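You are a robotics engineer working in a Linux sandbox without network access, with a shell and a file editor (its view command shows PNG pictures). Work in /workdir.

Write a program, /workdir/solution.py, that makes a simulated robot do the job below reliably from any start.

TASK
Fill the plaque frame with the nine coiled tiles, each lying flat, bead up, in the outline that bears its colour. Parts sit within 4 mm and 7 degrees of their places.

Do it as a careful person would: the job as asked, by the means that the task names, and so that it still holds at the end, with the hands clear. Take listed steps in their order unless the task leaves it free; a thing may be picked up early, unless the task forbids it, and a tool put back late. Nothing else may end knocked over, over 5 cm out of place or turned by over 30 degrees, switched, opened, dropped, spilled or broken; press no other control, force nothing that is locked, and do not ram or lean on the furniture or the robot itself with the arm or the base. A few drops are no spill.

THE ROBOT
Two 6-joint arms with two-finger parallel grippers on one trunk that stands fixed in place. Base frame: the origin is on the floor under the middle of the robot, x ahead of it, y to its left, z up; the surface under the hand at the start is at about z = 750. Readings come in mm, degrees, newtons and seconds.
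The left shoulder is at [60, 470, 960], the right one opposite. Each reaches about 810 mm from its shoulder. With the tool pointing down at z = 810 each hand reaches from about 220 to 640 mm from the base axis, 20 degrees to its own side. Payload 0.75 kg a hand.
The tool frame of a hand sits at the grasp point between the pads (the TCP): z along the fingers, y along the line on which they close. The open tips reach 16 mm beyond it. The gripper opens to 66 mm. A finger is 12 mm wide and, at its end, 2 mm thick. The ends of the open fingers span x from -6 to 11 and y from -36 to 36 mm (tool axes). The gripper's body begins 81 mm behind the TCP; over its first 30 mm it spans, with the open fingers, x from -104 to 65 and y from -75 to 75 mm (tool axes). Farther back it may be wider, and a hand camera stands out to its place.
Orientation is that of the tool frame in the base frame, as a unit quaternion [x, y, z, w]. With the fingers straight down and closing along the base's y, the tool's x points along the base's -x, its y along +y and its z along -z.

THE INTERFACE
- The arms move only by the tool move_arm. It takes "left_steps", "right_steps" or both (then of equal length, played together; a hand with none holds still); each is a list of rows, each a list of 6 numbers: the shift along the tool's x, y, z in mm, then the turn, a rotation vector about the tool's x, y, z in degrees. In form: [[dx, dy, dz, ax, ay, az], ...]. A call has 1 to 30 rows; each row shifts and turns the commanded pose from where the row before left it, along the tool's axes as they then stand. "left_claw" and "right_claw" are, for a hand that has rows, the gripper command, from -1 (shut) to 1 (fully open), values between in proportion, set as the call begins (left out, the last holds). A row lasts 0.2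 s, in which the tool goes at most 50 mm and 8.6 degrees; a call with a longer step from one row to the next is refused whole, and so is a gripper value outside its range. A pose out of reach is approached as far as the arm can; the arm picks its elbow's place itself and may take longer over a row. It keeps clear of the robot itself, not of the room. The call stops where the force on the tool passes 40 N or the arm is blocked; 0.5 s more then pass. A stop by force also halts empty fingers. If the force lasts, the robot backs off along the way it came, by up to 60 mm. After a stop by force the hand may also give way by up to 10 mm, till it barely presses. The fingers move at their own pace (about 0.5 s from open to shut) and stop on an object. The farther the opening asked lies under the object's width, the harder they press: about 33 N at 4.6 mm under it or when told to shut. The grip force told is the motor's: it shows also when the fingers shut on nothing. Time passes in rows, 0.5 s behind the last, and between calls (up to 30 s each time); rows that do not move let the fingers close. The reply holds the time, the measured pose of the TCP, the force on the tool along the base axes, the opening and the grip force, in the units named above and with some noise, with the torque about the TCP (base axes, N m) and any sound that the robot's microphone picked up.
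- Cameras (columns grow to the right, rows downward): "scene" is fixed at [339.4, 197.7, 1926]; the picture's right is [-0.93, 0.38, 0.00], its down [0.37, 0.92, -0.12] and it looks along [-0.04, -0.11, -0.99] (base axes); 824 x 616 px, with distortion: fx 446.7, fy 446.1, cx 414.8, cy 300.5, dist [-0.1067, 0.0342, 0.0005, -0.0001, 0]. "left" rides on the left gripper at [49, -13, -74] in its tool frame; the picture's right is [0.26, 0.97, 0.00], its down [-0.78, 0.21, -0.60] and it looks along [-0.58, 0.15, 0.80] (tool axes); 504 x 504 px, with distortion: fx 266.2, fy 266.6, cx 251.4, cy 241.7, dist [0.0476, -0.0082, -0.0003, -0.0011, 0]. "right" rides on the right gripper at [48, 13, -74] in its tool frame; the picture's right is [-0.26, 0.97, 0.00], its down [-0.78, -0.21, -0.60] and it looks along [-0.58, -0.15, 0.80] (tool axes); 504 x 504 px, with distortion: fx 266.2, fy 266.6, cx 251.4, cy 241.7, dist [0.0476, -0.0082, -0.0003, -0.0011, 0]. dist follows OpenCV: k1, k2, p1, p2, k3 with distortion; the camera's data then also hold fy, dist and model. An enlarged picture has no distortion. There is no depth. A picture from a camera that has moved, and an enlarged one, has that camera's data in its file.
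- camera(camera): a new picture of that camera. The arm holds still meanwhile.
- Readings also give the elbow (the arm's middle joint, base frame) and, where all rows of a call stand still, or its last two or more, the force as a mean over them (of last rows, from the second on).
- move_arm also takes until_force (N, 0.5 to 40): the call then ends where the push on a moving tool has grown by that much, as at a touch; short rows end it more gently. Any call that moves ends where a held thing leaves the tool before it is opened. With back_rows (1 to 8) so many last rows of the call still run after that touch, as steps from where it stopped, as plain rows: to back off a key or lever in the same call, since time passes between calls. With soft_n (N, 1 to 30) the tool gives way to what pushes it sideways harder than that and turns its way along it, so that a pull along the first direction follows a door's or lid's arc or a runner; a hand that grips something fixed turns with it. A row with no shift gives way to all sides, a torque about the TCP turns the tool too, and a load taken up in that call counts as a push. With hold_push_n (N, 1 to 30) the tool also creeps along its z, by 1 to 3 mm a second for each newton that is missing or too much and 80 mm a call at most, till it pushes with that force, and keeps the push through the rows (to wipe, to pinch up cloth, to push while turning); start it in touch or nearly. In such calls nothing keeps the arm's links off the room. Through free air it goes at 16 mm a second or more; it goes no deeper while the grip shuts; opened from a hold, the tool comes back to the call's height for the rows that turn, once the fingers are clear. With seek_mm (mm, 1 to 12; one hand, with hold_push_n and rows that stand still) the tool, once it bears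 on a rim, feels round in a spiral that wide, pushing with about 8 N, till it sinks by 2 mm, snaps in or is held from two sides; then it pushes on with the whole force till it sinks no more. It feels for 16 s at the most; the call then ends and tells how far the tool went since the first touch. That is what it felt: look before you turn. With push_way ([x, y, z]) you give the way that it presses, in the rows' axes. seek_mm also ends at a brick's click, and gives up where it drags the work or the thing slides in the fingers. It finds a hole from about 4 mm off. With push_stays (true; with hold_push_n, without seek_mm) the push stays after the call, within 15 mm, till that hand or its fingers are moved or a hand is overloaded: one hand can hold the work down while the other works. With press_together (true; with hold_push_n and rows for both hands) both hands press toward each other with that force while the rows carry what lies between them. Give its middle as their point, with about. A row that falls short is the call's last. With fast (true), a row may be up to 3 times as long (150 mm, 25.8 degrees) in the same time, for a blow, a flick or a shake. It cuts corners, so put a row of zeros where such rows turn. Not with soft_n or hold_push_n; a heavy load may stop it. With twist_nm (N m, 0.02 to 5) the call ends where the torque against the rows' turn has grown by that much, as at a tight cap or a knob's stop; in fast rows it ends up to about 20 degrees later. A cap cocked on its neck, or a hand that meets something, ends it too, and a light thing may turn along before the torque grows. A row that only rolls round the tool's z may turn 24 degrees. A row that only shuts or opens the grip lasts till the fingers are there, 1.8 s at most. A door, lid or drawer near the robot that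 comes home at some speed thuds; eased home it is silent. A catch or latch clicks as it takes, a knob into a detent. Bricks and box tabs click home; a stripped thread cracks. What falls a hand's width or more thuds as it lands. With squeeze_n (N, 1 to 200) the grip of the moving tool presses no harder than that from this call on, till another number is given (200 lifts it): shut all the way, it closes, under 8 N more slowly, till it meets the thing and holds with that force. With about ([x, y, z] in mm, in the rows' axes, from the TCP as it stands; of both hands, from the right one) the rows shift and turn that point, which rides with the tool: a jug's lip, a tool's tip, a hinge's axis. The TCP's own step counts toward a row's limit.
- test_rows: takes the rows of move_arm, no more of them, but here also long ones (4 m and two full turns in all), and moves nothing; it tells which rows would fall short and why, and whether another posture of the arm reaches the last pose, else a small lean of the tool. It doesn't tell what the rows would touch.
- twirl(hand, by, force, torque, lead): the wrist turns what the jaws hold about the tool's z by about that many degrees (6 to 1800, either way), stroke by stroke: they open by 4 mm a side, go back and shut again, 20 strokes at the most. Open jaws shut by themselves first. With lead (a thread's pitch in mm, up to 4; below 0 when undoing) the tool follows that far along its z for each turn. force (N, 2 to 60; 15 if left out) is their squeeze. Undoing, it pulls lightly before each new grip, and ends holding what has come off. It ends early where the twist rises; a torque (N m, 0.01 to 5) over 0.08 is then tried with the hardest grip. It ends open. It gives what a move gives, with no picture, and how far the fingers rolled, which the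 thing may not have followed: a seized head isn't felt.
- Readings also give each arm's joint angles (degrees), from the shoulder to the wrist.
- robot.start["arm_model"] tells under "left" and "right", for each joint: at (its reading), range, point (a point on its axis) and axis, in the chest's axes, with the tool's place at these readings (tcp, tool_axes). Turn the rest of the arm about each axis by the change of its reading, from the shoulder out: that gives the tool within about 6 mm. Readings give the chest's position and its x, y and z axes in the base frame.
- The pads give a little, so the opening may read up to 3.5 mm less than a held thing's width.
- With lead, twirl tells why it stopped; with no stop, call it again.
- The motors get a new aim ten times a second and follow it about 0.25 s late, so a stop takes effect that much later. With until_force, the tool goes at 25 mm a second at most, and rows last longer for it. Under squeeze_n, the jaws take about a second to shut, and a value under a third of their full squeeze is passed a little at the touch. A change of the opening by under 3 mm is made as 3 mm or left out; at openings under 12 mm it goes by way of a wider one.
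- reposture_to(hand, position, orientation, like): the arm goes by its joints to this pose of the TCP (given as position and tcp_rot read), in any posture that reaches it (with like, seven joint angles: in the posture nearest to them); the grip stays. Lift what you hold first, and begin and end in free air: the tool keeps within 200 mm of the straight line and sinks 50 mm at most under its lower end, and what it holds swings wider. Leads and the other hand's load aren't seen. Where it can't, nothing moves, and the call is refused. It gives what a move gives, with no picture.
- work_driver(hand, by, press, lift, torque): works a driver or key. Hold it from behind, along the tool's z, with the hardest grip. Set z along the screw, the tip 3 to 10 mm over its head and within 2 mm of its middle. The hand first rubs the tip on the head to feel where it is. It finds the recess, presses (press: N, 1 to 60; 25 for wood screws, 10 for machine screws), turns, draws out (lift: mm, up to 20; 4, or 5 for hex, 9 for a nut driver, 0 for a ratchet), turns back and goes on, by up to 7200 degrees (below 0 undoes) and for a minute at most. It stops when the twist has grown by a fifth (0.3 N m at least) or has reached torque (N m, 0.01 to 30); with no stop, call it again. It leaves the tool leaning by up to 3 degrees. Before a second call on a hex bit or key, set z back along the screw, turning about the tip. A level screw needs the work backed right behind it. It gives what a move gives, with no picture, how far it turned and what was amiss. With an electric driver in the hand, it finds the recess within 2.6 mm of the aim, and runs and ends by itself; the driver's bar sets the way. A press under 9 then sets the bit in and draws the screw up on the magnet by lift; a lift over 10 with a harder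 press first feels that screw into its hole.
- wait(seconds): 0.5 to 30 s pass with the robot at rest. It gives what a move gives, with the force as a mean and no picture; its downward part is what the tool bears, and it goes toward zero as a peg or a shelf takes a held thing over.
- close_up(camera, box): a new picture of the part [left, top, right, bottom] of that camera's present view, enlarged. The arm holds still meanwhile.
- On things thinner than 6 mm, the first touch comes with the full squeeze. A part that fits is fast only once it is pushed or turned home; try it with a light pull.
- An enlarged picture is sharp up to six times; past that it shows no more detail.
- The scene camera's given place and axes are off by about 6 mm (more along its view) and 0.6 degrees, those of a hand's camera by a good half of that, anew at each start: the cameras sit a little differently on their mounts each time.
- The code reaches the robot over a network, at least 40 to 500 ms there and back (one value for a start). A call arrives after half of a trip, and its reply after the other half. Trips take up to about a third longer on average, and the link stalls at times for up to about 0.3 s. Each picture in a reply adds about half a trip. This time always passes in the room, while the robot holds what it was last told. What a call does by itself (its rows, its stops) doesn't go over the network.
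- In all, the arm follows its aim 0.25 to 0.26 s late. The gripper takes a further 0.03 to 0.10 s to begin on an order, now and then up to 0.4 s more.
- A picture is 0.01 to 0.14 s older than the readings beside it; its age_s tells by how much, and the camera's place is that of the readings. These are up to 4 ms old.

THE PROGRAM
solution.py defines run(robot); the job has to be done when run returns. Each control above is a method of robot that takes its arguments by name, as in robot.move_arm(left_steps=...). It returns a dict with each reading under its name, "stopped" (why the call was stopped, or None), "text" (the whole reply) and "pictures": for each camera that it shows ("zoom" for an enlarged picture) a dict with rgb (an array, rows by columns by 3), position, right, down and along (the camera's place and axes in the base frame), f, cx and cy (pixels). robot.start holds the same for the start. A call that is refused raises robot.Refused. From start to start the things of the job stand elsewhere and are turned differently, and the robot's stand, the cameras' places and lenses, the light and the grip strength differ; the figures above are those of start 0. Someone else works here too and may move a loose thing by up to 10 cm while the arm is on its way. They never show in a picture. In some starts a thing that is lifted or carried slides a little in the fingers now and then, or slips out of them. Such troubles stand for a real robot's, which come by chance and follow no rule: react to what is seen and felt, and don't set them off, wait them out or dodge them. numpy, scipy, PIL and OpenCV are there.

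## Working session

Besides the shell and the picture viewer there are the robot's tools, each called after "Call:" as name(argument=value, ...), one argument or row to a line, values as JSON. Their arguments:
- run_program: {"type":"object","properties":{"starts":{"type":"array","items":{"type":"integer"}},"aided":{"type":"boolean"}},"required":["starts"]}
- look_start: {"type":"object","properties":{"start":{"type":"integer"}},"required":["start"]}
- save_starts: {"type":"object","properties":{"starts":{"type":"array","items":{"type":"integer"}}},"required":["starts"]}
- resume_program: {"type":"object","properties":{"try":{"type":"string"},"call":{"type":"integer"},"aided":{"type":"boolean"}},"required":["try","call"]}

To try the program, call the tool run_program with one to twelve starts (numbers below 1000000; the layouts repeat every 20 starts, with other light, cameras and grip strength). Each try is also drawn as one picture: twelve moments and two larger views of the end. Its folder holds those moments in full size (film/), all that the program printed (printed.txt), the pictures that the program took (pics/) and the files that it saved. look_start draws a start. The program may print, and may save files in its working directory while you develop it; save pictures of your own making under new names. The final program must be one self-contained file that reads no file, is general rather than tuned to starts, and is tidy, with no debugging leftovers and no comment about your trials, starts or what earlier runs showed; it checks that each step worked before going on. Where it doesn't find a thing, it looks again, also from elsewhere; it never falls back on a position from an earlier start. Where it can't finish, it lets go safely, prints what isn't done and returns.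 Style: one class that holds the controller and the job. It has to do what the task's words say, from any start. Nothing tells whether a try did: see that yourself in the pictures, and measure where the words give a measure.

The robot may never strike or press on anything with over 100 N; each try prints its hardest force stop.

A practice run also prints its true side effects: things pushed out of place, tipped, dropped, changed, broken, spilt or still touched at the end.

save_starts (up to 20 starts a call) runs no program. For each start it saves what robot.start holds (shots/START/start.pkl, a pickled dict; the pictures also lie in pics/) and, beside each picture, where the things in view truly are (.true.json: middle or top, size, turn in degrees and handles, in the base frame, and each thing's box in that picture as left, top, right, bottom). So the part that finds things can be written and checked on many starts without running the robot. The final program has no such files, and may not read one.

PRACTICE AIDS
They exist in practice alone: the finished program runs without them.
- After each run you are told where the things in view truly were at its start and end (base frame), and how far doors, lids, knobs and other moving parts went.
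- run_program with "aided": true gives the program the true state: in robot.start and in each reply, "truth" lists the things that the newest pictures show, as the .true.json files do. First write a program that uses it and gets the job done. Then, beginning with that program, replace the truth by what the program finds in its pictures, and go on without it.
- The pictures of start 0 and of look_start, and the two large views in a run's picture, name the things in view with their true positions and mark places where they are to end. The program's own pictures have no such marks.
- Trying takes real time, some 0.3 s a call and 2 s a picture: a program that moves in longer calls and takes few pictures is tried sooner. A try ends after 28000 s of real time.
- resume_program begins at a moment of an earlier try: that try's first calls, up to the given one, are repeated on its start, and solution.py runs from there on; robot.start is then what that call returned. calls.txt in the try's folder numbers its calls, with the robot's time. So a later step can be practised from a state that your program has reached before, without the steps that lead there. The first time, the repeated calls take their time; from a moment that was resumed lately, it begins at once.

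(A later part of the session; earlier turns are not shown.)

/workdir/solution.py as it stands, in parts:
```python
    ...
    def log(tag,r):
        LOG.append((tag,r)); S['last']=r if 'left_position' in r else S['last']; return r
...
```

Call:
run_program(
  starts=[1],
  aided=true,
)

```text
start 1: the program ran to its end; ended at 35 s after 47 calls; force stops 0; side effects: none; picture: runs/002_start1/film.png
truly, at the start (base frame, mm): plaque frame middle [435.0, 90.0, 758.0], turned -90.0 degrees; coiled tile middle [495.0, 527.0, 770.0], turned -79.0 degrees; coiled tile middle [355.0, -361.0, 770.0], turned 129.0 degrees; coiled tile middle [471.0, 276.0, 770.0], turned -102.0 degrees; coiled tile middle [461.0, -88.0, 770.0], turned 167.0 degrees; coiled tile middle [373.0, 417.0, 770.0], turned 55.0 degrees; coiled tile middle [351.0, -243.0, 770.0], turned -88.0 degrees; coiled tile middle [334.0, 298.0, 770.0], turned 110.0 degrees; coiled tile middle [489.0, -234.0, 770.0], turned -7.0 degrees; coiled tile middle [500.0, 447.0, 770.0], turned -178.0 degrees; tile board middle [417.0, -203.0, 754.0], turned -86.0 degrees; flat glue brush middle [595.0, 620.0, 755.0], turned -92.0 degrees; tile board middle [426.0, 382.0, 754.0], turned -92.0 degrees; flat paint brush middle [650.0, 630.0, 755.0], turned -86.0 degrees; fully wound handle middle [635.0, -305.0, 754.0], turned -22.0 degrees; bare cardboard vase middle [665.0, 470.0, 825.0], turned -90.0 degrees
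truly, at the end (base frame, mm): plaque frame middle [435.0, 90.0, 758.0], turned -90.0 degrees; coiled tile middle [495.0, 527.0, 770.0], turned -79.0 degrees; coiled tile middle [355.0, -361.0, 770.0], turned 129.0 degrees; coiled tile middle [471.0, 276.0, 770.0], turned -102.0 degrees; coiled tile middle [461.0, -88.0, 770.0], turned 167.0 degrees; coiled tile middle [373.0, 417.0, 770.0], turned 55.0 degrees; coiled tile middle [351.0, -243.0, 770.0], turned -88.0 degrees; coiled tile middle [334.0, 298.0, 770.0], turned 110.0 degrees; coiled tile middle [489.0, -234.0, 770.0], turned -7.0 degrees; coiled tile middle [500.0, 447.0, 770.0], turned -178.0 degrees; tile board middle [426.0, 382.0, 754.0], turned -92.0 degrees; tile board middle [417.0, -203.0, 754.0], turned -86.0 degrees; bare cardboard vase middle [665.0, 470.0, 825.0], turned -90.0 degrees; flat glue brush middle [595.0, 620.0, 755.0], turned -92.0 degrees; fully wound handle middle [635.0, -305.0, 754.0], turned -22.0 degrees; cardboard base panel middle [635.0, 250.0, 752.0], turned -87.0 degrees
truly, parts that move: loaded glue stick slides from -28 (shut) to 72 (open) mm: 0 at the start, 0 to 0 on the way, 0 at the end
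None 12.7 []
left cmd [437.  90. 830.] err [ 0.3  3.3 -5.5] [ 1.15 -0.11 -0.11] F [2.2, -1.2, 1.7] None 13.4 []
left cmd [436.  90. 830.] err [ 1.3  3.4 -5.9] [ 1.15 -0.23 -0.11] F [3.1, -3.8, 1.1] None 14.2 []
left cmd [435.  90. 830.] err [ 1.   4.8 -7.6] [ 1.26  0.   -0.11] F [4.6, -4.1, 1.2] None 15.0 []
left cmd [435.  92. 830.] err [-0.3  3.9 -9.6] [ 1.49  0.23 -0.11] F [5.2, -4.8, -0.6] None 15.8 []
left cmd [435.  94. 830.] err [ -1.6   3.4 -12.8] [ 1.72  0.46 -0.11] F [7.0, -7.9, -1.7] None 16.5 []
left cmd [435.  96. 830.] err [ -2.5   4.2 -15.5] [ 1.95  0.57 -0.11] F [7.5, -6.6, -1.6] None 17.3 []
left cmd [435.  98. 830.] err [ -3.    4.1 -16.9] [ 1.95  0.69 -0.11] F [8.6, -8.4, -1.9] None 18.1 []
left cmd [435.  96. 830.] err [ -3.    6.2 -16.7] [ 1.95  0.69 -0.11] F [3.0, -1.4, -2.5] None 18.9 []
left cmd [435.  94. 830.] err [ -2.8   7.8 -16.4] [1.95 0.69 0.  ] F [-2.1, 2.2, -2.5] None 19.6 []
left cmd [435.  92. 830.] err [ -2.3   7.4 -13.9] [ 1.83  0.46 -0.11] F [-2.5, 2.9, -2.1] None 20.4 []
left cmd [435.  90. 830.] err [ -1.2   6.6 -10.5] [1.49 0.23 0.  ] F [-4.7, 4.5, -1.1] None 21.2 []
left cmd [435.  90. 832.] err [ -1.4   6.7 -11.6] [1.6  0.34 0.  ] F [-4.1, 4.2, -1.3] None 21.9 []
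left cmd [435.  90. 834.] err [ -2.3   7.  -13.3] [1.83 0.46 0.  ] F [-3.6, 3.8, -2.4] None 22.7 []
left cmd [435.  90. 836.] err [ -1.9   6.9 -14.4] [1.83 0.46 0.  ] F [-2.3, 2.4, -2.3] None 23.5 []
left cmd [435.  90. 838.] err [ -2.1   7.  -16.2] [1.95 0.57 0.  ] F [0.0, -0.1, -2.5] None 24.3 []
left cmd [435.  90. 840.] err [ -2.5   7.3 -17. ] [1.95 0.69 0.  ] F [-1.4, 2.5, -2.0] None 25.1 []
left cmd [435.  90. 838.] err [ -2.3   7.3 -14.8] [1.95 0.69 0.  ] F [1.0, 0.7, -1.8] None 25.8 []
left cmd [435.  90. 836.] err [ -1.7   6.6 -12.6] [1.83 0.46 0.  ] F [1.0, -1.1, 0.1] None 26.6 []
left cmd [435.  90. 834.] err [ -0.9   6.  -10.4] [1.6  0.34 0.  ] F [1.0, -1.0, -0.5] None 27.4 []
left cmd [435.  90. 832.] err [-0.4  5.4 -9. ] [1.38 0.11 0.  ] F [5.6, -5.1, 0.4] None 28.1 []
left cmd [435.  90. 830.] err [ 0.2  5.  -7.6] [ 1.15 -0.11 -0.11] F [4.0, -3.9, 1.2] None 28.9 []
left cmd [373. 417. 900.] err [ 0.   4.2 -5. ] [0.57 0.   0.  ] F [4.5, -1.0, -1.9] None 31.3 []
left cmd [373. 417. 830.] err [1.  3.3 3.5] [ 0.34 -0.69  0.  ] F [1.2, -0.1, 2.8] None 32.3 []
left cmd [373. 417. 800.] err [1.7 2.8 3.8] [ 0.34 -0.69  0.11] F [1.8, 0.1, 2.8] None 33.1 []
left cmd [373. 417. 900.] err [-2.4  2.9 -8.7] [0.8 0.8 0. ] F [-0.6, 1.5, -4.0] None 34.5 []
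```

```bash
cd /workdir; ls runs/002_start1 runs/002_start1/*/; head -c 7000 runs/002_start1/printed.txt; head -8 runs/002_start1/calls.txt
```

```text
runs/002_start1:
calls.txt
film
film.png
log.pkl
pics
printed.txt
solution.py

runs/002_start1/film/:
00_0s.png
01_6s.png
02_6s.png
03_11s.png
04_17s.png
05_17s.png
06_22s.png
07_22s.png
08_27s.png
09_33s.png
10_33s.png
11_35s.png

runs/002_start1/pics/:
000_left.json
000_left.png
000_right.json
000_right.png
000_scene.json
000_scene.png
001_zoom.json
001_zoom.png
002_zoom.json
002_zoom.png
003_zoom.json
003_zoom.png
007_left.json
007_left.png
008_zoom.json
008_zoom.png
011_left.json
011_left.png
048_left.json
048_left.png
051_left.json
051_left.png
052_zoom.json
052_zoom.png
<class 'list'> [{'name': 'plaque frame', 'centre': [435.0, 90.0, 758.0], 'size': [211.0, 163.0, 16.0], 'yaw': -90.0, 'tilt': 0, 'foot_top_z': [750.0, 766.0]}, {'name': 'coiled tile', 'centre': [495.0, 527.0, 770.0], 'size': [68.0, 56.0, 25.0], 'yaw': -79.0, 'tilt': 0, 'foot_top_z': [758.0, 783.0]}]
{'position': array([  15.8,  348.6, 1848. ]), 'right': array([-0.695, -0.719,  0.   ]), 'down': array([-0.6508,  0.6291, -0.4251]), 'along': array([ 0.3057, -0.2955, -0.9051]), 'f': 2704.1, 'cx': 656.6, 'cy': 243.0, 'age_s': 0.041, 'rgb': (613, 824, 3)}
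4.05 times; it has an f, cx and cy of its own
['stopped', 'text', '4.05 times; it has an f, cx and cy of its own', 'truth', 'pictures']
{'position': array([  15.8,  348.6, 1848. ]), 'right': array([-0.695, -0.719,  0.   ]), 'down': array([-0.6508,  0.6291, -0.4251]), 'along': array([ 0.3057, -0.2955, -0.9051]), 'f': 1633.9, 'cx': 884.5, 'cy': -16.0, 'age_s': 0.051, 'rgb': (613, 824, 3)}
{'position': array([  15.8,  348.6, 1848. ]), 'right': array([-0.695, -0.719,  0.   ]), 'down': array([-0.6508,  0.6291, -0.4251]), 'along': array([ 0.3057, -0.2955, -0.9051]), 'f': 1667.2, 'cx': 241.6, 'cy': 520.6, 'age_s': 0.038, 'rgb': (613, 824, 3)}
{'stopped': None, 'text': 'right hand would fall short: row 10, 11, 12 (row 10: joint 2 at its end (1 is at the shoulder); short by 16.0 mm and 0.0 degrees; no clear posture reaches the last pose from here)', 'right hand would fall short': 'row 10, 11, 12 (row 10: joint 2 at its end (1 is at the shoulder); short by 16.0 mm and 0.0 degrees; no clear posture reaches the last pose from here)', 'truth': [{'name': 'plaque frame', 'centre': [435.0, 90.0, 758.0], 'size': [211.0, 163.0, 16.0], 'yaw': -90.0, 'tilt': 0, 'foot_top_z': [750.0, 766.0]}, {'name': 'coiled tile', 'centre': [495.0, 527.0, 770.0], 'size': [68.0, 56.0, 25.0], 'yaw': -79.0, 'tilt': 0, 'foot_top_z': [758.0, 783.0]}, {'name': 'coiled tile', 'centre': [355.0, -361.0, 770.0], 'size': [80.0, 52.0, 25.0], 'yaw': 129.0, 'tilt': 0, 'foot_top_z': [758.0, 783.0]}, {'name': 'coiled tile', 'centre': [471.0, 276.0, 770.0], 'size': [68.0, 52.0, 25.0], 'yaw': -102.0, 'tilt': 0, 'foot_top_z': [758.0, 783.0]}, {'name': 'coiled tile', 'centre': [461.0, -88.0, 770.0], 'size': [68.0, 58.0, 25.0], 'yaw': 167.0, 'tilt': 0, 'foot_top_z': [758.0, 783.0]}, {'name': 'coiled tile', 'centre': [373.0, 417.0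, 770.0], 'size': [75.0, 59.0, 25.0], 'yaw': 55.0, 'tilt': 0, 'foot_top_z': [758.0, 783.0]}, {'name': 'coiled tile', 'centre': [351.0, -243.0, 770.0], 'size': [68.0, 62.0, 25.0], 'yaw': -88.0, 'tilt': 0, 'foot_top_z': [758.0, 783.0]}, {'name': 'coiled tile', 'centre': [334.0, 298.0, 770.0], 'size': [72.0, 51.0, 25.0], 'yaw': 110.0, 'tilt': 0, 'foot_top_z': [758.0, 783.0]}, {'name': 'coiled tile', 'centre': [489.0, -234.0, 770.0], 'size': [75.0, 51.0, 25.0], 'yaw': -7.0, 'tilt': 0, 'foot_top_z': [758.0, 783.0]}, {'name': 'coiled tile', 'centre': [500.0, 447.0, 770.0], 'size': [69.0, 54.0, 25.0], 'yaw': -178.0, 'tilt': 0, 'foot_top_z': [758.0, 783.0]}, {'name': 'tile board', 'centre': [417.0, -203.0, 754.0], 'size': [320.0, 190.0, 8.0], 'yaw': -86.0, 'tilt': 0, 'foot_top_z': [750.0, 758.0]}, {'name': 'flat glue brush', 'centre': [595.0, 620.0, 755.0], 'size': [190.0, 17.0, 9.0], 'yaw': -92.0, 'tilt': 0, 'foot_top_z': [750.0, 759.0]}, {'name': 'tile board', 'centre': [426.0, 382.0, 754.0], 'size': [320.0, 190.0, 8.0], 'yaw': -92.0, 'tilt': 0, 'foot_top_z': [750.0, 758.0]}, {'name': 'flat paint brush', 'centre': [650.0, 630.0, 755.0], 'size': [190.0, 17.0, 9.0], 'yaw': -86.0, 'tilt': 0, 'foot_top_z': [750.0, 759.0]}, {'name': 'fully wound handle', 'centre': [635.0, -305.0, 754.0], 'size': [113.0, 53.0, 9.0], 'yaw': -22.0, 'tilt': 0, 'foot_top_z': [750.0, 759.0]}, {'name': 'bare cardboard vase', 'centre': [665.0, 470.0, 825.0], 'size': [80.0, 80.0, 150.0], 'yaw': -90.0, 'tilt': 0, 'foot_top_z': [750.0, 900.0]}], 'pictures': {}}
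left cmd [420. 300. 950.] err [-2.7  4.2 -1.8] [ 0.69  0.11 -0.11] F [-5.7, 3.4, -1.8] None 2.8 []
clock: 2.8
left_position: [417.3, 304.2, 948.2]
left_tcp_rot: [0.001, 1.0, 0.006, -0.001]
left_contact_force: [-5.7, 3.4, -1.8]
left_moment: [-0.08, -0.13, -0.02]
left_grip_width: 65.9
left_gripper_force: 0.0
left_joint angles: [25.2, 10.1, 0.0, 98.8, -0.6, 71.5, 25.2]
left_elbow: [161.0, 423.1, 1244.9]
right_position: [394.1, -336.8, 988.3]
right_tcp_rot: [-0.001, 1.0, 0.0, -0.005]
right_contact_force: [-0.3, -0.1, 0.2]
right_moment: [-0.04, 0.11, -0.01]
right_grip_width: 65.9
right_gripper_force: 0.1
right_joint angles: [21.6, 2.0, 0.0, 101.4, 0.2, 77.2, 21.4]
right_elbow: [125.1, -443.9, 1258.0]
left joints allow a turn about the tool's z of: [200.0, -150.0]
chest position: [-0.1, 0.0, 960.1]
chest axes: [[1.0, 0.0, 0.0], [0.0, 1.0, 0.0], [0.0, 0.0, 1.0]]
left cmd [420. 120. 900.] err [-0.5  2.9 -1.6] [ 1.15 -0.11 -0.46] F [-5.1, 6.1, -0.6] None 4.4 []
{'position': array([371.8, 108.4, 973.2]), 'right': array([-0.2499,  0.9681,  0.0187]), 'down': array([0.7759, 0.1886, 0.602 ]), 'along': array([ 0.5792,  0.1649, -0.7983]), 'f': 454.3, 'cx': 253.7, 'cy': 401.7, 'age_s': 0.023, 'rgb': (504, 504, 3)}
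left cmd [435.  90. 830.] err [-1.   6.3 -2.7] [ 1.38  0.23 -0.11] F [-6.3, 6.4, 0.7] None 5.6 []
left cmd [435.  90. 830.] err [-0.5  5.8 -2.6] [ 1.38  0.11 -0.11] F [-5.9, 6.1, 0.0] None 6.5 []
left cmd [435.  90. 830.] err [-0.4  5.5 -2.6] [ 1.26  0.11 -0.11] F [-5.1, 5.4, 0.2] None 7.2 []
left cmd [436.  90. 830.] err [-1.1  5.3 -3.4] [ 1.38  0.11 -0.11] F [-6.1, 6.6, 2.2] None 8.0 []
left cmd [437.  90. 830.] err [-1.9  5.3 -4.4] [ 1.38  0.11 -0.11] F [-6.1, 5.6, 1.5] None 8.8 []
left cmd [438.  90. 830.] err [-2.7  5.1 -4.3] [ 1.38  0.11 -0.11] F [-5.7, 6.4, 1.0] None 9.6 []
left cmd [439.  90. 830.] err [-2.2  3.6 -4.3] [ 1.15 -0.11 -0.11] F [-6.7, 6.5, 0.0] None 10.3 []
left cmd [440.  90. 830.] err [-3.4  3.6 -5.3] [ 1.26  0.   -0.11] F [-6.8, 5.9, 0.6] None 11.1 []
left cmd [439.  90. 830.] err [-2.3  3.5 -5.3] [ 1.26  0.   -0.11] F [-7.0, 6.5, 1.2] None 11.9 []
left cmd [438.  90. 830.] err [-1.2  3.5 -5.3] [ 1.26  0.   -0.11] F [-2.5, 1.7, 1.3] None 12.7 []
left cmd [437.  90. 830.] err [ 0.3  3.3 -5.5] [ 1.15 -0.11 -0.11] F [2.2, -1.2, 1.7] None 13.4 []
left cmd [436.  90. 830.] err [ 1.3  3.4 -5.9] [ 1.15 -0.23 -0.11] F [3.1, -3.8, 1.1] None 14.2 []
left cmd [435.  90. 830.] err [ 1.   4.8 -7.6] [ 1.26  0.   -0.11] F [4.6, -4.1, 1.2] None 15.0 []
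left cmd [435.  92. 830.] err [-0.3  3.9 -9.6] [ 1.49  0.23 -0.11] F [5.2, -4.8, -0.6] None 15.8 []
left cmd [435.  94. 830.] err [ -1.6   3.4 -12.8] [ 1.72  0.46 -0.11] F [7.0, -7.9, -1.7] None 16.5 []
left cmd [435.  96. 830.] err [ -2.5   4.2 -15.5] [ 1.95  0.57 -0.11] F [7.5, -6.6, -1.6] None 17.3 []
left cmd [435.  98. 830.] err [ -3.    4.1 -16.9] [ 1.95  0.69 -0.11] F [8.6, -8.4, -1.9] None 18.1 []
left cmd [435.  96. 830.] err [ -3.    6.2 -16.7] [ 1.95  0.69 -0.11] F [3.0, -1.4, -2.5] None 18.9 []
left cmd [435.  94. 830.] err [ -2.8   7.8 -16.4] [1.95 0.69 0.  ] F [-2.1, 2.2, -21 0.1 s close_up
2 0.2 s close_up
3 0.3 s close_up
4 0.4 s test_rows
5 2.8 s move_arm
6 4.4 s move_arm
7 4.5 s camera
8 4.5 s close_up
```

View /workdir/runs/002_start1/pics/001_zoom.png

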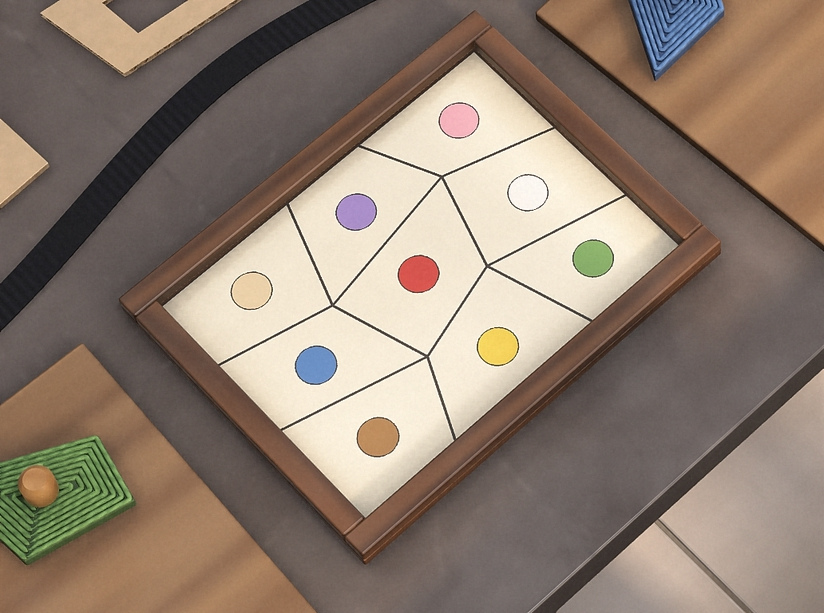

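View /workdir/runs/002_start1/pics/002_zoom.png

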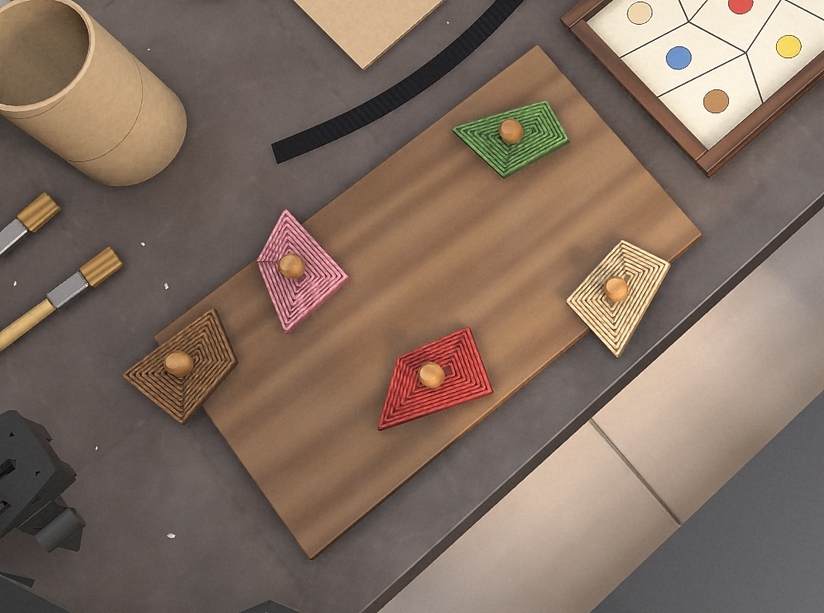

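```bash
cd /workdir; python3 -c "
import cv2,numpy as np
d='runs/002_start1/pics/'
L=[cv2.imread(d+n+'.png') for n in ['007_left','008_zoom','011_left','048_left','051_left','052_zoom']]
cv2.imwrite('v/a.png',np.vstack([np.hstack(L[:3]),np.hstack(L[3:])]))"
```

```text
(no output)
```

View /workdir/v/a.png

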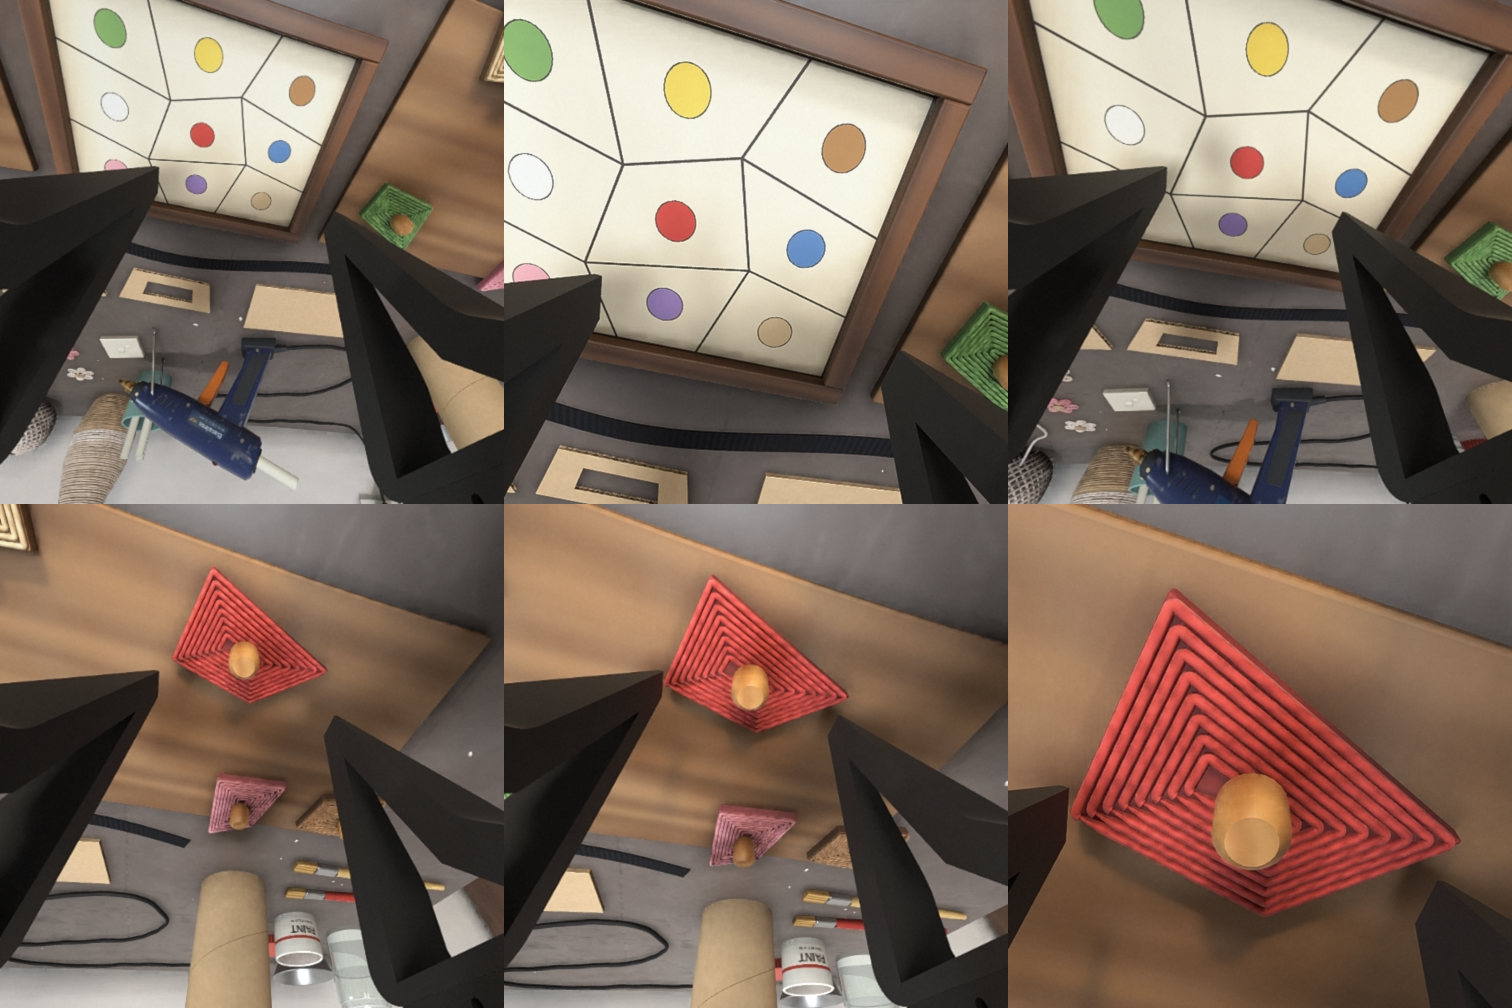

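```bash
cd /workdir; cat > kin.py <<'EOF'
import numpy as np
from scipy.spatial.transform import Rotation as Rot
IDX=[0,1,3,4,5,6]
class Kin:
    def __init__(s,model,chest):
        s.at=np.array(model['at'])[IDX]; s.pt=np.array(model['point'])[IDX]+chest; s.ax=np.array(model['axis'])[IDX]
        s.ax/=np.linalg.norm(s.ax,axis=1)[:,None]
        s.rng=np.array(model['range'])[IDX]
        s.p0=np.array(model['tcp'])+chest; s.R0=Rot.from_matrix(np.array(model['tool_axes']).T).as_matrix()
    def fk(s,q,jac=False):
        R=np.eye(3); t=np.zeros(3); ax=[];pt=[]
        for i in range(6):
            ax.append(R@s.ax[i]); pt.append(R@s.pt[i]+t)
            Ri=Rot.from_rotvec(s.ax[i]*np.radians(q[i]-s.at[i])).as_matrix()
            t=t+R@(s.pt[i]-Ri@s.pt[i]); R=R@Ri
        p=R@s.p0+t; R=R@s.R0
        if jac:
            J=np.array([np.r_[np.cross(a,p-c)*np.pi/180,a] for a,c in zip(ax,pt)]).T
            return p,R,J
        return p,R
    def ik(s,p,R,q):
        q=np.array(q,float)
        for _ in range(40):
            pp,RR,J=s.fk(q,True)
            e=np.r_[p-pp,np.degrees(Rot.from_matrix(R@RR.T).as_rotvec())]
            if np.abs(e).max()<1e-4: break
            d=np.linalg.solve(J.T@J+1e-4*np.eye(6),J.T@e); d*=min(1,20/np.abs(d).max()); q+=d
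        return q
EOF
python3 -c "
import pickle,re,numpy as np
from kin import *
np.set_printoptions(precision=2,suppress=True,linewidth=200)
st=pickle.load(open('shots/1/start.pkl','rb'))
K=Kin(st['arm_model']['left'],np.array([0,0,960.]))
L=[r for t,r in pickle.load(open('runs/002_start1/log.pkl','rb')) if t=='move']
C=[np.array(l.split('[')[1].split(']')[0].split(),float) for l in open('runs/002_start1/printed.txt') if l.startswith('left cmd')]
R=np.diag([-1,1,-1.])
for c,r in zip(C,L):
    q=np.array(r['left_joint angles'])[IDX]
    p,RR=K.fk(q)
    qm=K.ik(np.array(r['left_position']),Rot.from_quat(r['left_tcp_rot']).as_matrix(),q)
    qc=K.ik(c,R,q)
    print(c,'fkerr',p-r['left_position'],'qc',qc,'q-qc',qm-qc, r['left_moment'])
"
```

```text
[420. 300. 950.] fkerr [-0.22  0.03 -0.19] qc [25.28 10.54 97.78  0.02 71.71 25.22] q-qc [-0.09 -0.4   0.92 -0.6  -0.13 -0.01] [-0.08, -0.13, -0.02]
[420. 120. 900.] fkerr [ 0.31  0.31 -0.09] qc [44.19 32.91 72.52  0.04 74.6  44.12] q-qc [ 0.16  0.12  0.12 -0.93  0.48 -0.05] [-0.08, -0.12, -0.01]
[435.  90. 830.] fkerr [-0.02  0.1   0.12] qc [45.37 44.34 65.78  0.04 69.9  45.31] q-qc [-0.1  -0.04  0.64 -0.86  0.54  0.08] [0.09, 0.14, 0.04]
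[435.  90. 830.] fkerr [0.06 0.01 0.07] qc [45.37 44.34 65.78  0.04 69.9  45.31] q-qc [-0.07  0.04  0.46 -0.94  0.56  0.14] [0.11, 0.18, 0.05]
[435.  90. 830.] fkerr [-0.04  0.31  0.07] qc [45.37 44.34 65.78  0.04 69.9  45.31] q-qc [-0.08  0.04  0.46 -0.86  0.48  0.1 ] [0.1, 0.14, -0.01]
[436.  90. 830.] fkerr [-0.05  0.21 -0.5 ] qc [45.3  44.49 65.49  0.04 70.04 45.23] q-qc [ 0.02  0.09  0.53 -0.94  0.44  0.22] [0.06, 0.17, 0.03]
[437.  90. 830.] fkerr [-0.04 -0.    0.05] qc [45.22 44.65 65.2   0.04 70.17 45.16] q-qc [ 0.08  0.05  0.81 -0.94  0.2   0.29] [0.14, 0.15, 0.03]
[438.  90. 830.] fkerr [-0.24  0.2  -0.05] qc [45.15 44.8  64.91  0.04 70.31 45.08] q-qc [ 0.15 -0.05  0.99 -0.94  0.13  0.36] [0.12, 0.15, 0.06]
[439.  90. 830.] fkerr [-0.36  0.3  -0.41] qc [45.07 44.96 64.62  0.04 70.45 45.  ] q-qc [ 0.23  0.01  0.87 -0.94 -0.14  0.44] [-0.1, -0.02, 0.01]
[440.  90. 830.] fkerr [0.05 0.09 0.15] qc [44.99 45.11 64.32  0.04 70.59 44.93] q-qc [ 0.32  0.02  1.04 -0.94 -0.17  0.53] [-0.02, 0.01, 0.0]
[439.  90. 830.] fkerr [-0.05  0.19  0.15] qc [45.07 44.96 64.62  0.04 70.45 45.  ] q-qc [ 0.24  0.21  0.69 -0.94 -0.    0.45] [0.01, 0.0, 0.0]
[438.  90. 830.] fkerr [ 0.23 -0.19  0.63] qc [45.15 44.8  64.91  0.04 70.31 45.08] q-qc [ 0.16  0.38  0.37 -0.94  0.15  0.37] [0.11, 0.13, 0.02]
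[437.  90. 830.] fkerr [-0.4   0.14  0.34] qc [45.22 44.65 65.2   0.04 70.17 45.16] q-qc [ 0.06  0.53  0.11 -0.94  0.09  0.27] [0.13, 0.1, -0.02]
[436.  90. 830.] fkerr [ 0.08 -0.45  0.74] qc [45.3  44.49 65.49  0.04 70.04 45.23] q-qc [ 0.01  0.64 -0.01 -1.03  0.02  0.25] [0.11, 0.15, 0.01]
[435.  90. 830.] fkerr [ 0.13 -0.59  0.49] qc [45.37 44.34 65.78  0.04 69.9  45.31] q-qc [-0.11  0.71  0.22 -0.95 -0.03  0.11] [0.08, 0.14, -0.01]
[435.  92. 830.] fkerr [-0.22 -0.03  0.07] qc [45.22 44.04 66.36  0.04 69.63 45.16] q-qc [ 0.06  1.06 -0.04 -0.94  0.2   0.28] [0.11, 0.13, -0.02]
[435.  94. 830.] fkerr [-0.23 -0.21  0.37] qc [45.07 43.73 66.93  0.04 69.36 45.  ] q-qc [ 0.2   1.45 -0.12 -0.94  0.21  0.43] [0.1, 0.08, 0.01]
[435.  96. 830.] fkerr [ 0.38 -0.12  0.19] qc [44.92 43.44 67.5   0.04 69.09 44.85] q-qc [ 0.24  1.61  0.14 -1.04  0.03  0.51] [0.07, 0.13, 0.03]
[435.  98. 830.] fkerr [ 0.1   0.04 -0.35] qc [44.76 43.14 68.06  0.04 68.83 44.7 ] q-qc [ 0.25  1.74  0.2  -0.96 -0.07  0.5 ] [0.11, 0.12, 0.01]
[435.  96. 830.] fkerr [ 0.28 -0.24  0.36] qc [44.92 43.44 67.5   0.04 69.09 44.85] q-qc [ 0.09  1.41  0.78 -0.96 -0.32  0.34] [-0.05, 0.01, 0.02]
[435.  94. 830.] fkerr [0.23 0.02 0.54] qc [45.07 43.73 66.93  0.04 69.36 45.  ] q-qc [-0.05  1.18  1.16 -0.95 -0.47  0.31] [-0.13, -0.11, 0.01]
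[435.  92. 830.] fkerr [-0.11 -0.33  0.43] qc [45.22 44.04 66.36  0.04 69.63 45.16] q-qc [-0.02  0.9   1.15 -1.04 -0.43  0.24] [-0.14, -0.1, 0.0]
[435.  90. 830.] fkerr [-0.29  0.24 -0.09] qc [45.37 44.34 65.78  0.04 69.9  45.31] q-qc [-0.08  0.59  1.04 -0.94 -0.41  0.26] [-0.14, -0.08, -0.02]
[435.  90. 832.] fkerr [-0.05  0.12 -0.01] qc [45.37 44.18 65.67  0.04 70.17 45.31] q-qc [-0.07  0.75  0.97 -0.94 -0.33  0.27] [-0.14, -0.07, 0.01]
[435.  90. 834.] fkerr [0.49 0.18 0.2 ] qc [45.37 44.03 65.56  0.04 70.43 45.31] q-qc [ 0.01  0.88  1.06 -1.02 -0.31  0.37] [-0.13, -0.12, -0.02]
[435.  90. 836.] fkerr [0.12 0.26 0.29] qc [45.37 43.88 65.45  0.04 70.7  45.31] q-qc [-0.02  1.03  0.99 -1.02 -0.4   0.34] [-0.16, -0.09, 0.02]
[435.  90. 838.] fkerr [0.31 0.64 0.1 ] qc [45.37 43.72 65.33  0.04 70.97 45.31] q-qc [-0.01  1.25  0.96 -1.02 -0.42  0.35] [-0.13, -0.09, 0.03]
[435.  90. 840.] fkerr [ 0.26  0.34 -0.1 ] qc [45.37 43.57 65.21  0.04 71.24 45.31] q-qc [-0.03  1.25  1.11 -0.93 -0.49  0.29] [-0.08, -0.1, 0.04]
[435.  90. 838.] fkerr [ 0.3   0.57 -0.3 ] qc [45.37 43.72 65.33  0.04 70.97 45.31] q-qc [-0.05  1.11  0.93 -0.93 -0.17  0.28] [0.04, 0.06, 0.02]
[435.  90. 836.] fkerr [ 0.43  0.52 -0.53] qc [45.37 43.88 65.45  0.04 70.7  45.31] q-qc [-0.01  0.96  0.77 -1.02 -0.1   0.34] [0.1, 0.11, 0.0]
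[435.  90. 834.] fkerr [0.28 0.45 0.17] qc [45.37 44.03 65.56  0.04 70.43 45.31] q-qc [-0.05  0.82  0.58 -0.94 -0.02  0.27] [0.08, 0.1, 0.0]
[435.  90. 832.] fkerr [0.38 0.44 0.26] qc [45.37 44.18 65.67  0.04 70.17 45.31] q-qc [-0.05  0.63  0.64 -0.94 -0.22  0.29] [0.15, 0.16, 0.01]
[435.  90. 830.] fkerr [0.37 0.22 0.35] qc [45.37 44.34 65.78  0.04 69.9  45.31] q-qc [-0.06  0.43  0.73 -0.95 -0.43  0.16] [0.13, 0.11, 0.0]
[373. 417. 900.] fkerr [0.05 0.23 0.11] qc [  9.61   0.75 121.36   0.01  57.93   9.55] q-qc [-0.39  0.48  0.53 -0.67 -0.92 -0.02] [-0.04, -0.15, 0.0]
[373. 417. 830.] fkerr [ 0.42 -0.01  0.33] qc [  9.61   9.71 126.31   0.02  44.01   9.55] q-qc [-0.33 -0.77  0.2  -0.65 -0.06  0.13] [0.02, 0.13, 0.03]
[373. 417. 800.] fkerr [-0.61  0.01 -0.08] qc [  9.61  14.42 127.45   0.02  38.17   9.55] q-qc [-0.26 -0.74  0.1  -0.73  0.02  0.42] [-0.02, 0.14, 0.08]
[373. 417. 900.] fkerr [-0.53 -0.21 -0.35] qc [  9.61   0.75 121.36   0.01  57.93   9.55] q-qc [-0.03  1.01  0.71 -0.78 -0.8   0.4 ] [0.05, -0.12, 0.01]
```

```bash
cd /workdir; cat > cam.py <<'EOF'
import numpy as np, cv2, json, pickle
def project(p,P):
    d=np.asarray(P,float)-p['position']
    z=d@p['along']; x=d@p['right']/z; y=d@p['down']/z
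    k=p.get('dist')
    if k is not None:
        r2=x*x+y*y; s=1+k[0]*r2+k[1]*r2*r2
        x,y=x*s+2*k[2]*x*y+k[3]*(r2+2*x*x), y*s+k[2]*(r2+2*y*y)+2*k[3]*x*y
    return np.stack([x*p['f']+p['cx'],y*p.get('fy',p['f'])+p['cy']],-1)
def load(path):
    p=json.load(open(path+'.json')); p={k:(np.array(v) if isinstance(v,list) else v) for k,v in p.items()}
    p['rgb']=cv2.imread(path+'.png')[:,:,::-1].copy(); return p
def rect(p,c,yaw,z,hw,hh,res):
    u,v=np.meshgrid(np.arange(-hw,hw,res),-np.arange(-hh,hh,res))
    a=np.radians(yaw); P=np.stack([c[0]+u*np.cos(a)-v*np.sin(a),c[1]+u*np.sin(a)+v*np.cos(a),0*u+z],-1)
    m=project(p,P).astype(np.float32)
    return cv2.remap(p['rgb'],m[...,0],m[...,1],cv2.INTER_CUBIC)
EOF
python3 -c "
from cam import *
p=load('runs/002_start1/pics/001_zoom')
im=rect(p,[435,90],-90,754,125,100,0.25)
cv2.imwrite('v/a.png',im[:,:,::-1])
ims=[]
for s in range(20):
    st=pickle.load(open(f'shots/{s}/start.pkl','rb'))
    t=[t for t in json.load(open(f'shots/{s}/pics/000_scene.true.json'))['things'] if t['name']=='plaque frame'][0]
    ims.append(rect(st['pictures']['scene'],t['centre'],t['yaw'],754,125,100,1))
cv2.imwrite('v/b.png',np.vstack([np.hstack(ims[i:i+5]) for i in range(0,20,5)])[:,:,::-1])
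"
```

```text
(no output)
```

View /workdir/v/a.png

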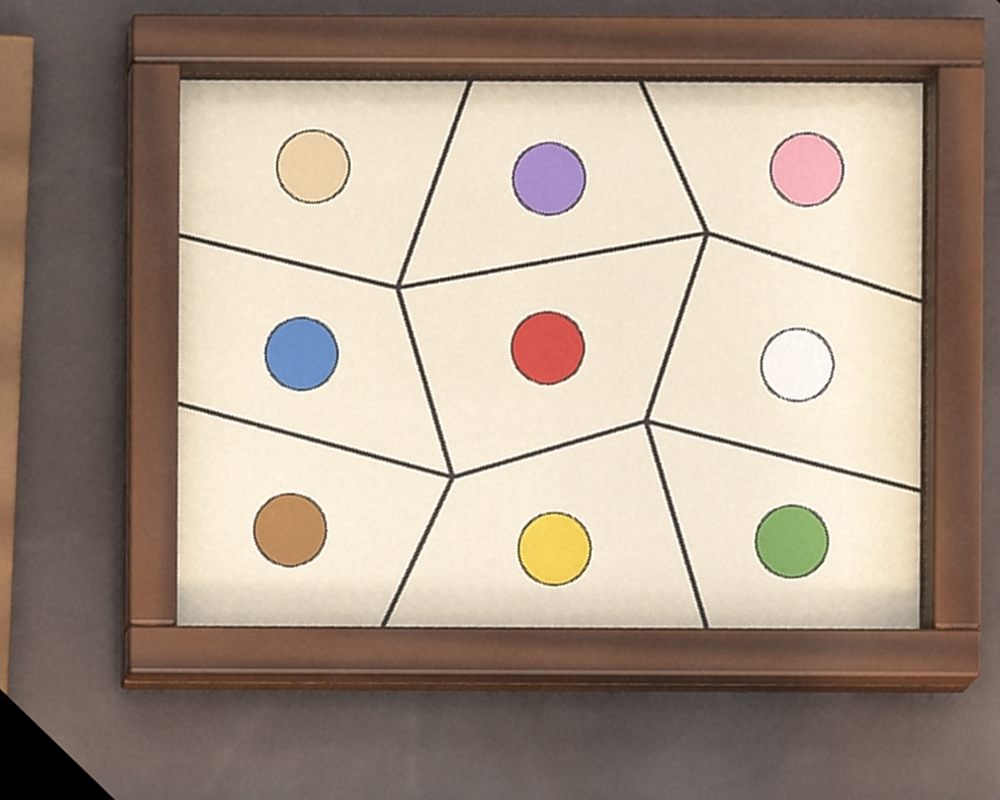

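View /workdir/v/b.png

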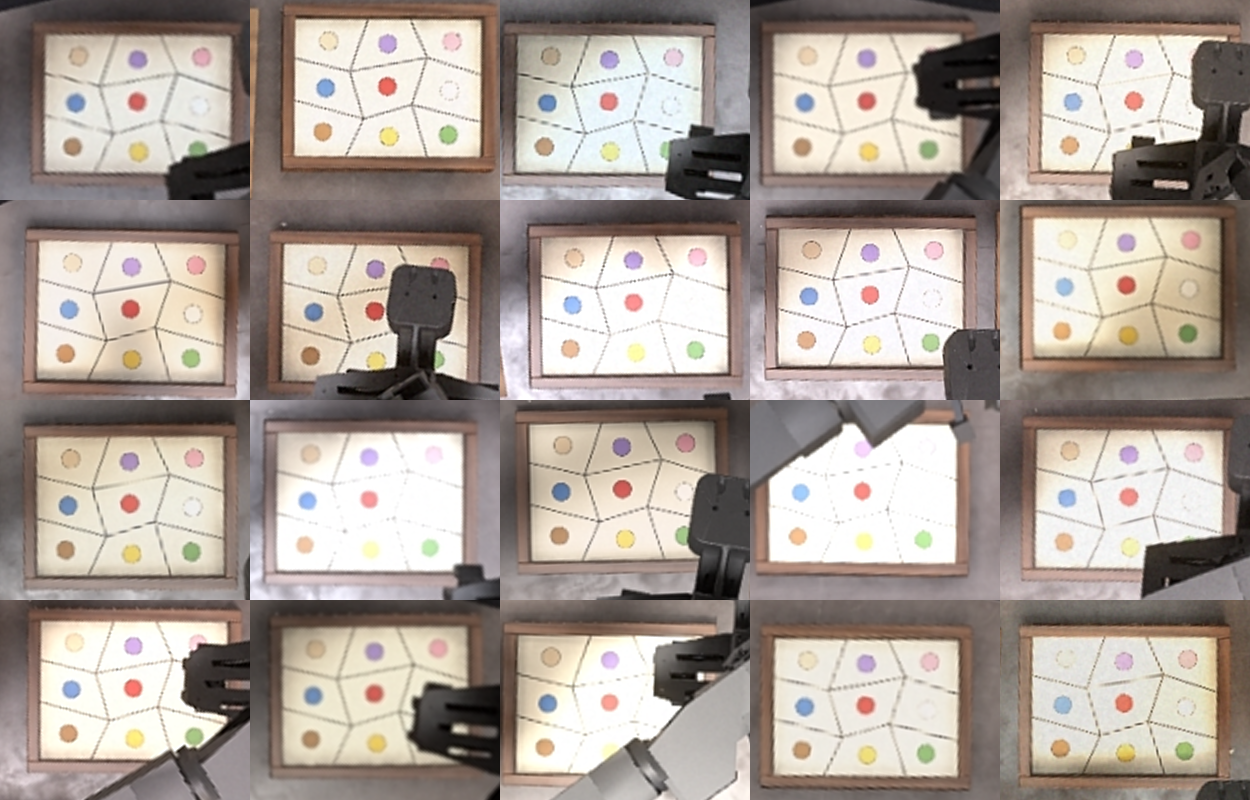

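```bash
cd /workdir; python3 -c "
import json,glob,numpy as np
for s in range(20):
    th={}
    tiles=[]
    for c in ['scene','left','right']:
        for t in json.load(open(f'shots/{s}/pics/000_{c}.true.json'))['things']:
            if t['name']=='coiled tile': tiles.append(t['centre'])
            elif 'size' in t: th[t['name']]=t
    o=[]
    for n,t in th.items():
        if t['foot_top_z'][1]>790: o.append((n,t['centre'],t['size'],round(min(np.hypot(*(np.array(c[:2])-t['centre'][:2])) for c in tiles))))
    print(s,th['plaque frame']['centre'][:2],th.get('fully wound handle',{}).get('centre'),o)
"; python3 -c "
import cv2,numpy as np
d='/workdir/runs/002_start1/film/'
L=[cv2.imread(d+n+'.png') for n in ['02_6s','10_33s']]
print(L[0].shape)
cv2.imwrite('/workdir/v/a.png',np.hstack(L))"
```

```text
0 [351.0, 87.0] [535.0, -305.0, 754.0] []
1 [435.0, 90.0] [635.0, -305.0, 754.0] [('bare cardboard vase', [665.0, 470.0, 825.0], [80.0, 80.0, 150.0], 167)]
2 [329.0, 164.0] [535.0, -255.0, 754.0] []
3 [360.0, 174.0] None [('glue gun', [640.0, 231.0, 827.0], [213.0, 37.0, 153.0], 304)]
4 [330.0, 193.0] [535.0, -205.0, 754.0] []
5 [423.0, 145.0] [635.0, -255.0, 754.0] []
6 [404.0, 165.0] None []
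7 [325.0, 35.0] None []
8 [383.0, 128.0] [585.0, -255.0, 754.0] []
9 [458.0, 203.0] None []
10 [335.0, 190.0] [535.0, -205.0, 754.0] [('woven basket', [680.0, -90.0, 804.0], [194.0, 128.0, 108.0], 269)]
11 [345.0, 170.0] [585.0, -205.0, 754.0] []
12 [368.0, 137.0] [585.0, -255.0, 754.0] []
13 [312.0, 181.0] [535.0, -205.0, 754.0] []
14 [324.0, 136.0] [535.0, -255.0, 754.0] []
15 [314.0, 84.0] [535.0, -305.0, 754.0] []
16 [354.0, 234.0] None [('glue gun', [640.0, 281.0, 827.0], [213.0, 37.0, 153.0], 284)]
17 [325.0, 164.0] None []
18 [378.0, 33.0] None [('bare cardboard vase', [615.0, 420.0, 825.0], [80.0, 80.0, 150.0], 176), ('red paint pot', [700.0, 530.0, 773.0], [64.0, 62.0, 45.0], 240)]
19 [477.0, 255.0] [685.0, -155.0, 754.0] []
(400, 640, 3)
```

View /workdir/v/a.png

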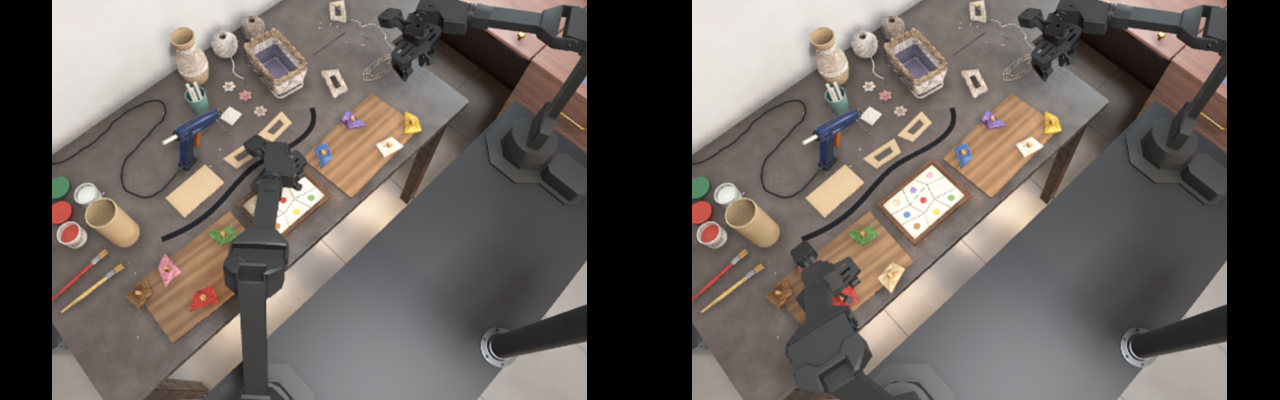

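```bash
cd /workdir; cat > solution.py <<'EOF'
import numpy as np, pickle, cv2
from scipy.spatial.transform import Rotation as Rot
from cam import project
LOG=[]
def run(robot):
    st=robot.start; S={'last':st}
    def log(tag,r):
        LOG.append((tag,r)); S['last']=r if 'left_position' in r else S['last']; return r
    def pose(h): return np.array(S['last'][h+'_position']),Rot.from_quat(S['last'][h+'_tcp_rot'])
    cmd={h:pose(h) for h in('left','right')}
    def down(yaw): return Rot.from_euler('z',yaw,degrees=True)*Rot.from_quat([0,1,0,0])
    def rows(p0,r0,p1,r1,step=40,ang=8):
        n=int(max(1,np.ceil(np.linalg.norm(p1-p0)/step),np.ceil(np.degrees((r0.inv()*r1).magnitude())/ang)))
        rv=(r0.inv()*r1).as_rotvec()/n; out=[]; r=r0
        for i in range(n):
            out.append([*r.inv().apply((p1-p0)/n),*np.degrees(rv)]); r=r*Rot.from_rotvec(rv)
        return [[float(v) for v in o] for o in out]
    def go(h,p,r,**kw):
        p=np.array(p,float)
        rs=rows(*cmd[h],p,r)
        res=log(('move',h,p,r.as_matrix()),robot.move_arm(**{h+'_steps':rs+[[0]*6]},**kw)); cmd[h]=(p,r)
        pm,rm=pose(h)
        if res['stopped'] or np.linalg.norm(pm-p)>15: print(h,'cmd',p.round(1),'err',(pm-p).round(1),res['stopped'])
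        return res
    T=[t for t in st['truth'] if t['name']=='coiled tile']; PL=[t for t in st['truth'] if t['name']=='plaque frame'][0]
    sc=st['pictures']['scene']
    def zoom(tag,P,half=51):
        c=project(sc,P)
        return log(tag,robot.close_up(camera='scene',box=[int(c[0]-half*4/3),int(c[1]-half),int(c[0]+half*4/3),int(c[1]+half)]))
    go('left',[360,470,1050],down(0)); go('right',[360,-470,1050],down(0))
    go('left',[110,765,1050],down(80)); go('right',[110,-765,1050],down(-80))
    log(('scene',),robot.camera(camera='scene'))
    zoom(('plaque',),PL['centre'],70)
    for i,t in enumerate(T): zoom(('tile',i),t['centre'])
    go('left',[360,470,1000],down(0)); go('right',[360,-470,1000],down(0))
    for i,t in enumerate(T):
        h='left' if t['centre'][1]>PL['centre'][1] else 'right'
        c=np.array(t['centre'])
        for yaw,z in ((0,815),(70 if h=='right' else -70,805)):
            go(h,[c[0],c[1],860],down(yaw)); go(h,[c[0],c[1],z],down(yaw))
            log(('htile',i,h),robot.camera(camera=h))
            go(h,[c[0],c[1],860],down(yaw))
    go('right',[360,-470,1000],down(0))
    c=np.array(PL['centre'])
    for yaw,z in ((0,900),(0,830),(-90,870),(-90,815),(-170,860),(-90,900),(0,900),(80,860)):
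        r=down(yaw); p=c+r.apply([-20,0,0]); p[2]=z
        go('left',p,r); log(('hplaque',),robot.camera(camera='left'))
    go('left',[c[0],c[1],900],down(0))
    for claw in (0,-0.5,-1):
        go('left',[c[0],c[1],900],down(0),left_claw=claw); r=go('left',[c[0],c[1],900],down(0)); print(claw,r['left_grip_width']); log(('fingers',),robot.camera(camera='left'))
    go('left',[360,400,900],down(0))
    for y in (470,):
      for x in (180,200,220,240,260,280):
        o=[]
        for yaw in (-150,-120,-90,-45,0,45,90,120,150,170):
            rs=rows(*cmd['left'],np.array([x+100,y,870.]),down(yaw),1000,1000)+rows(np.array([x+100,y,870.]),down(yaw),np.array([x,y,783.]),down(yaw),1000,1000)
            t=robot.test_rows(left_steps=rs)['text']; o.append('%d:%s'%(yaw,'ok' if 'short' not in t else t[30:90]))
        print(x,y,o)
    pickle.dump(LOG,open('log.pkl','wb'))
EOF
```

```text
(no output)
```

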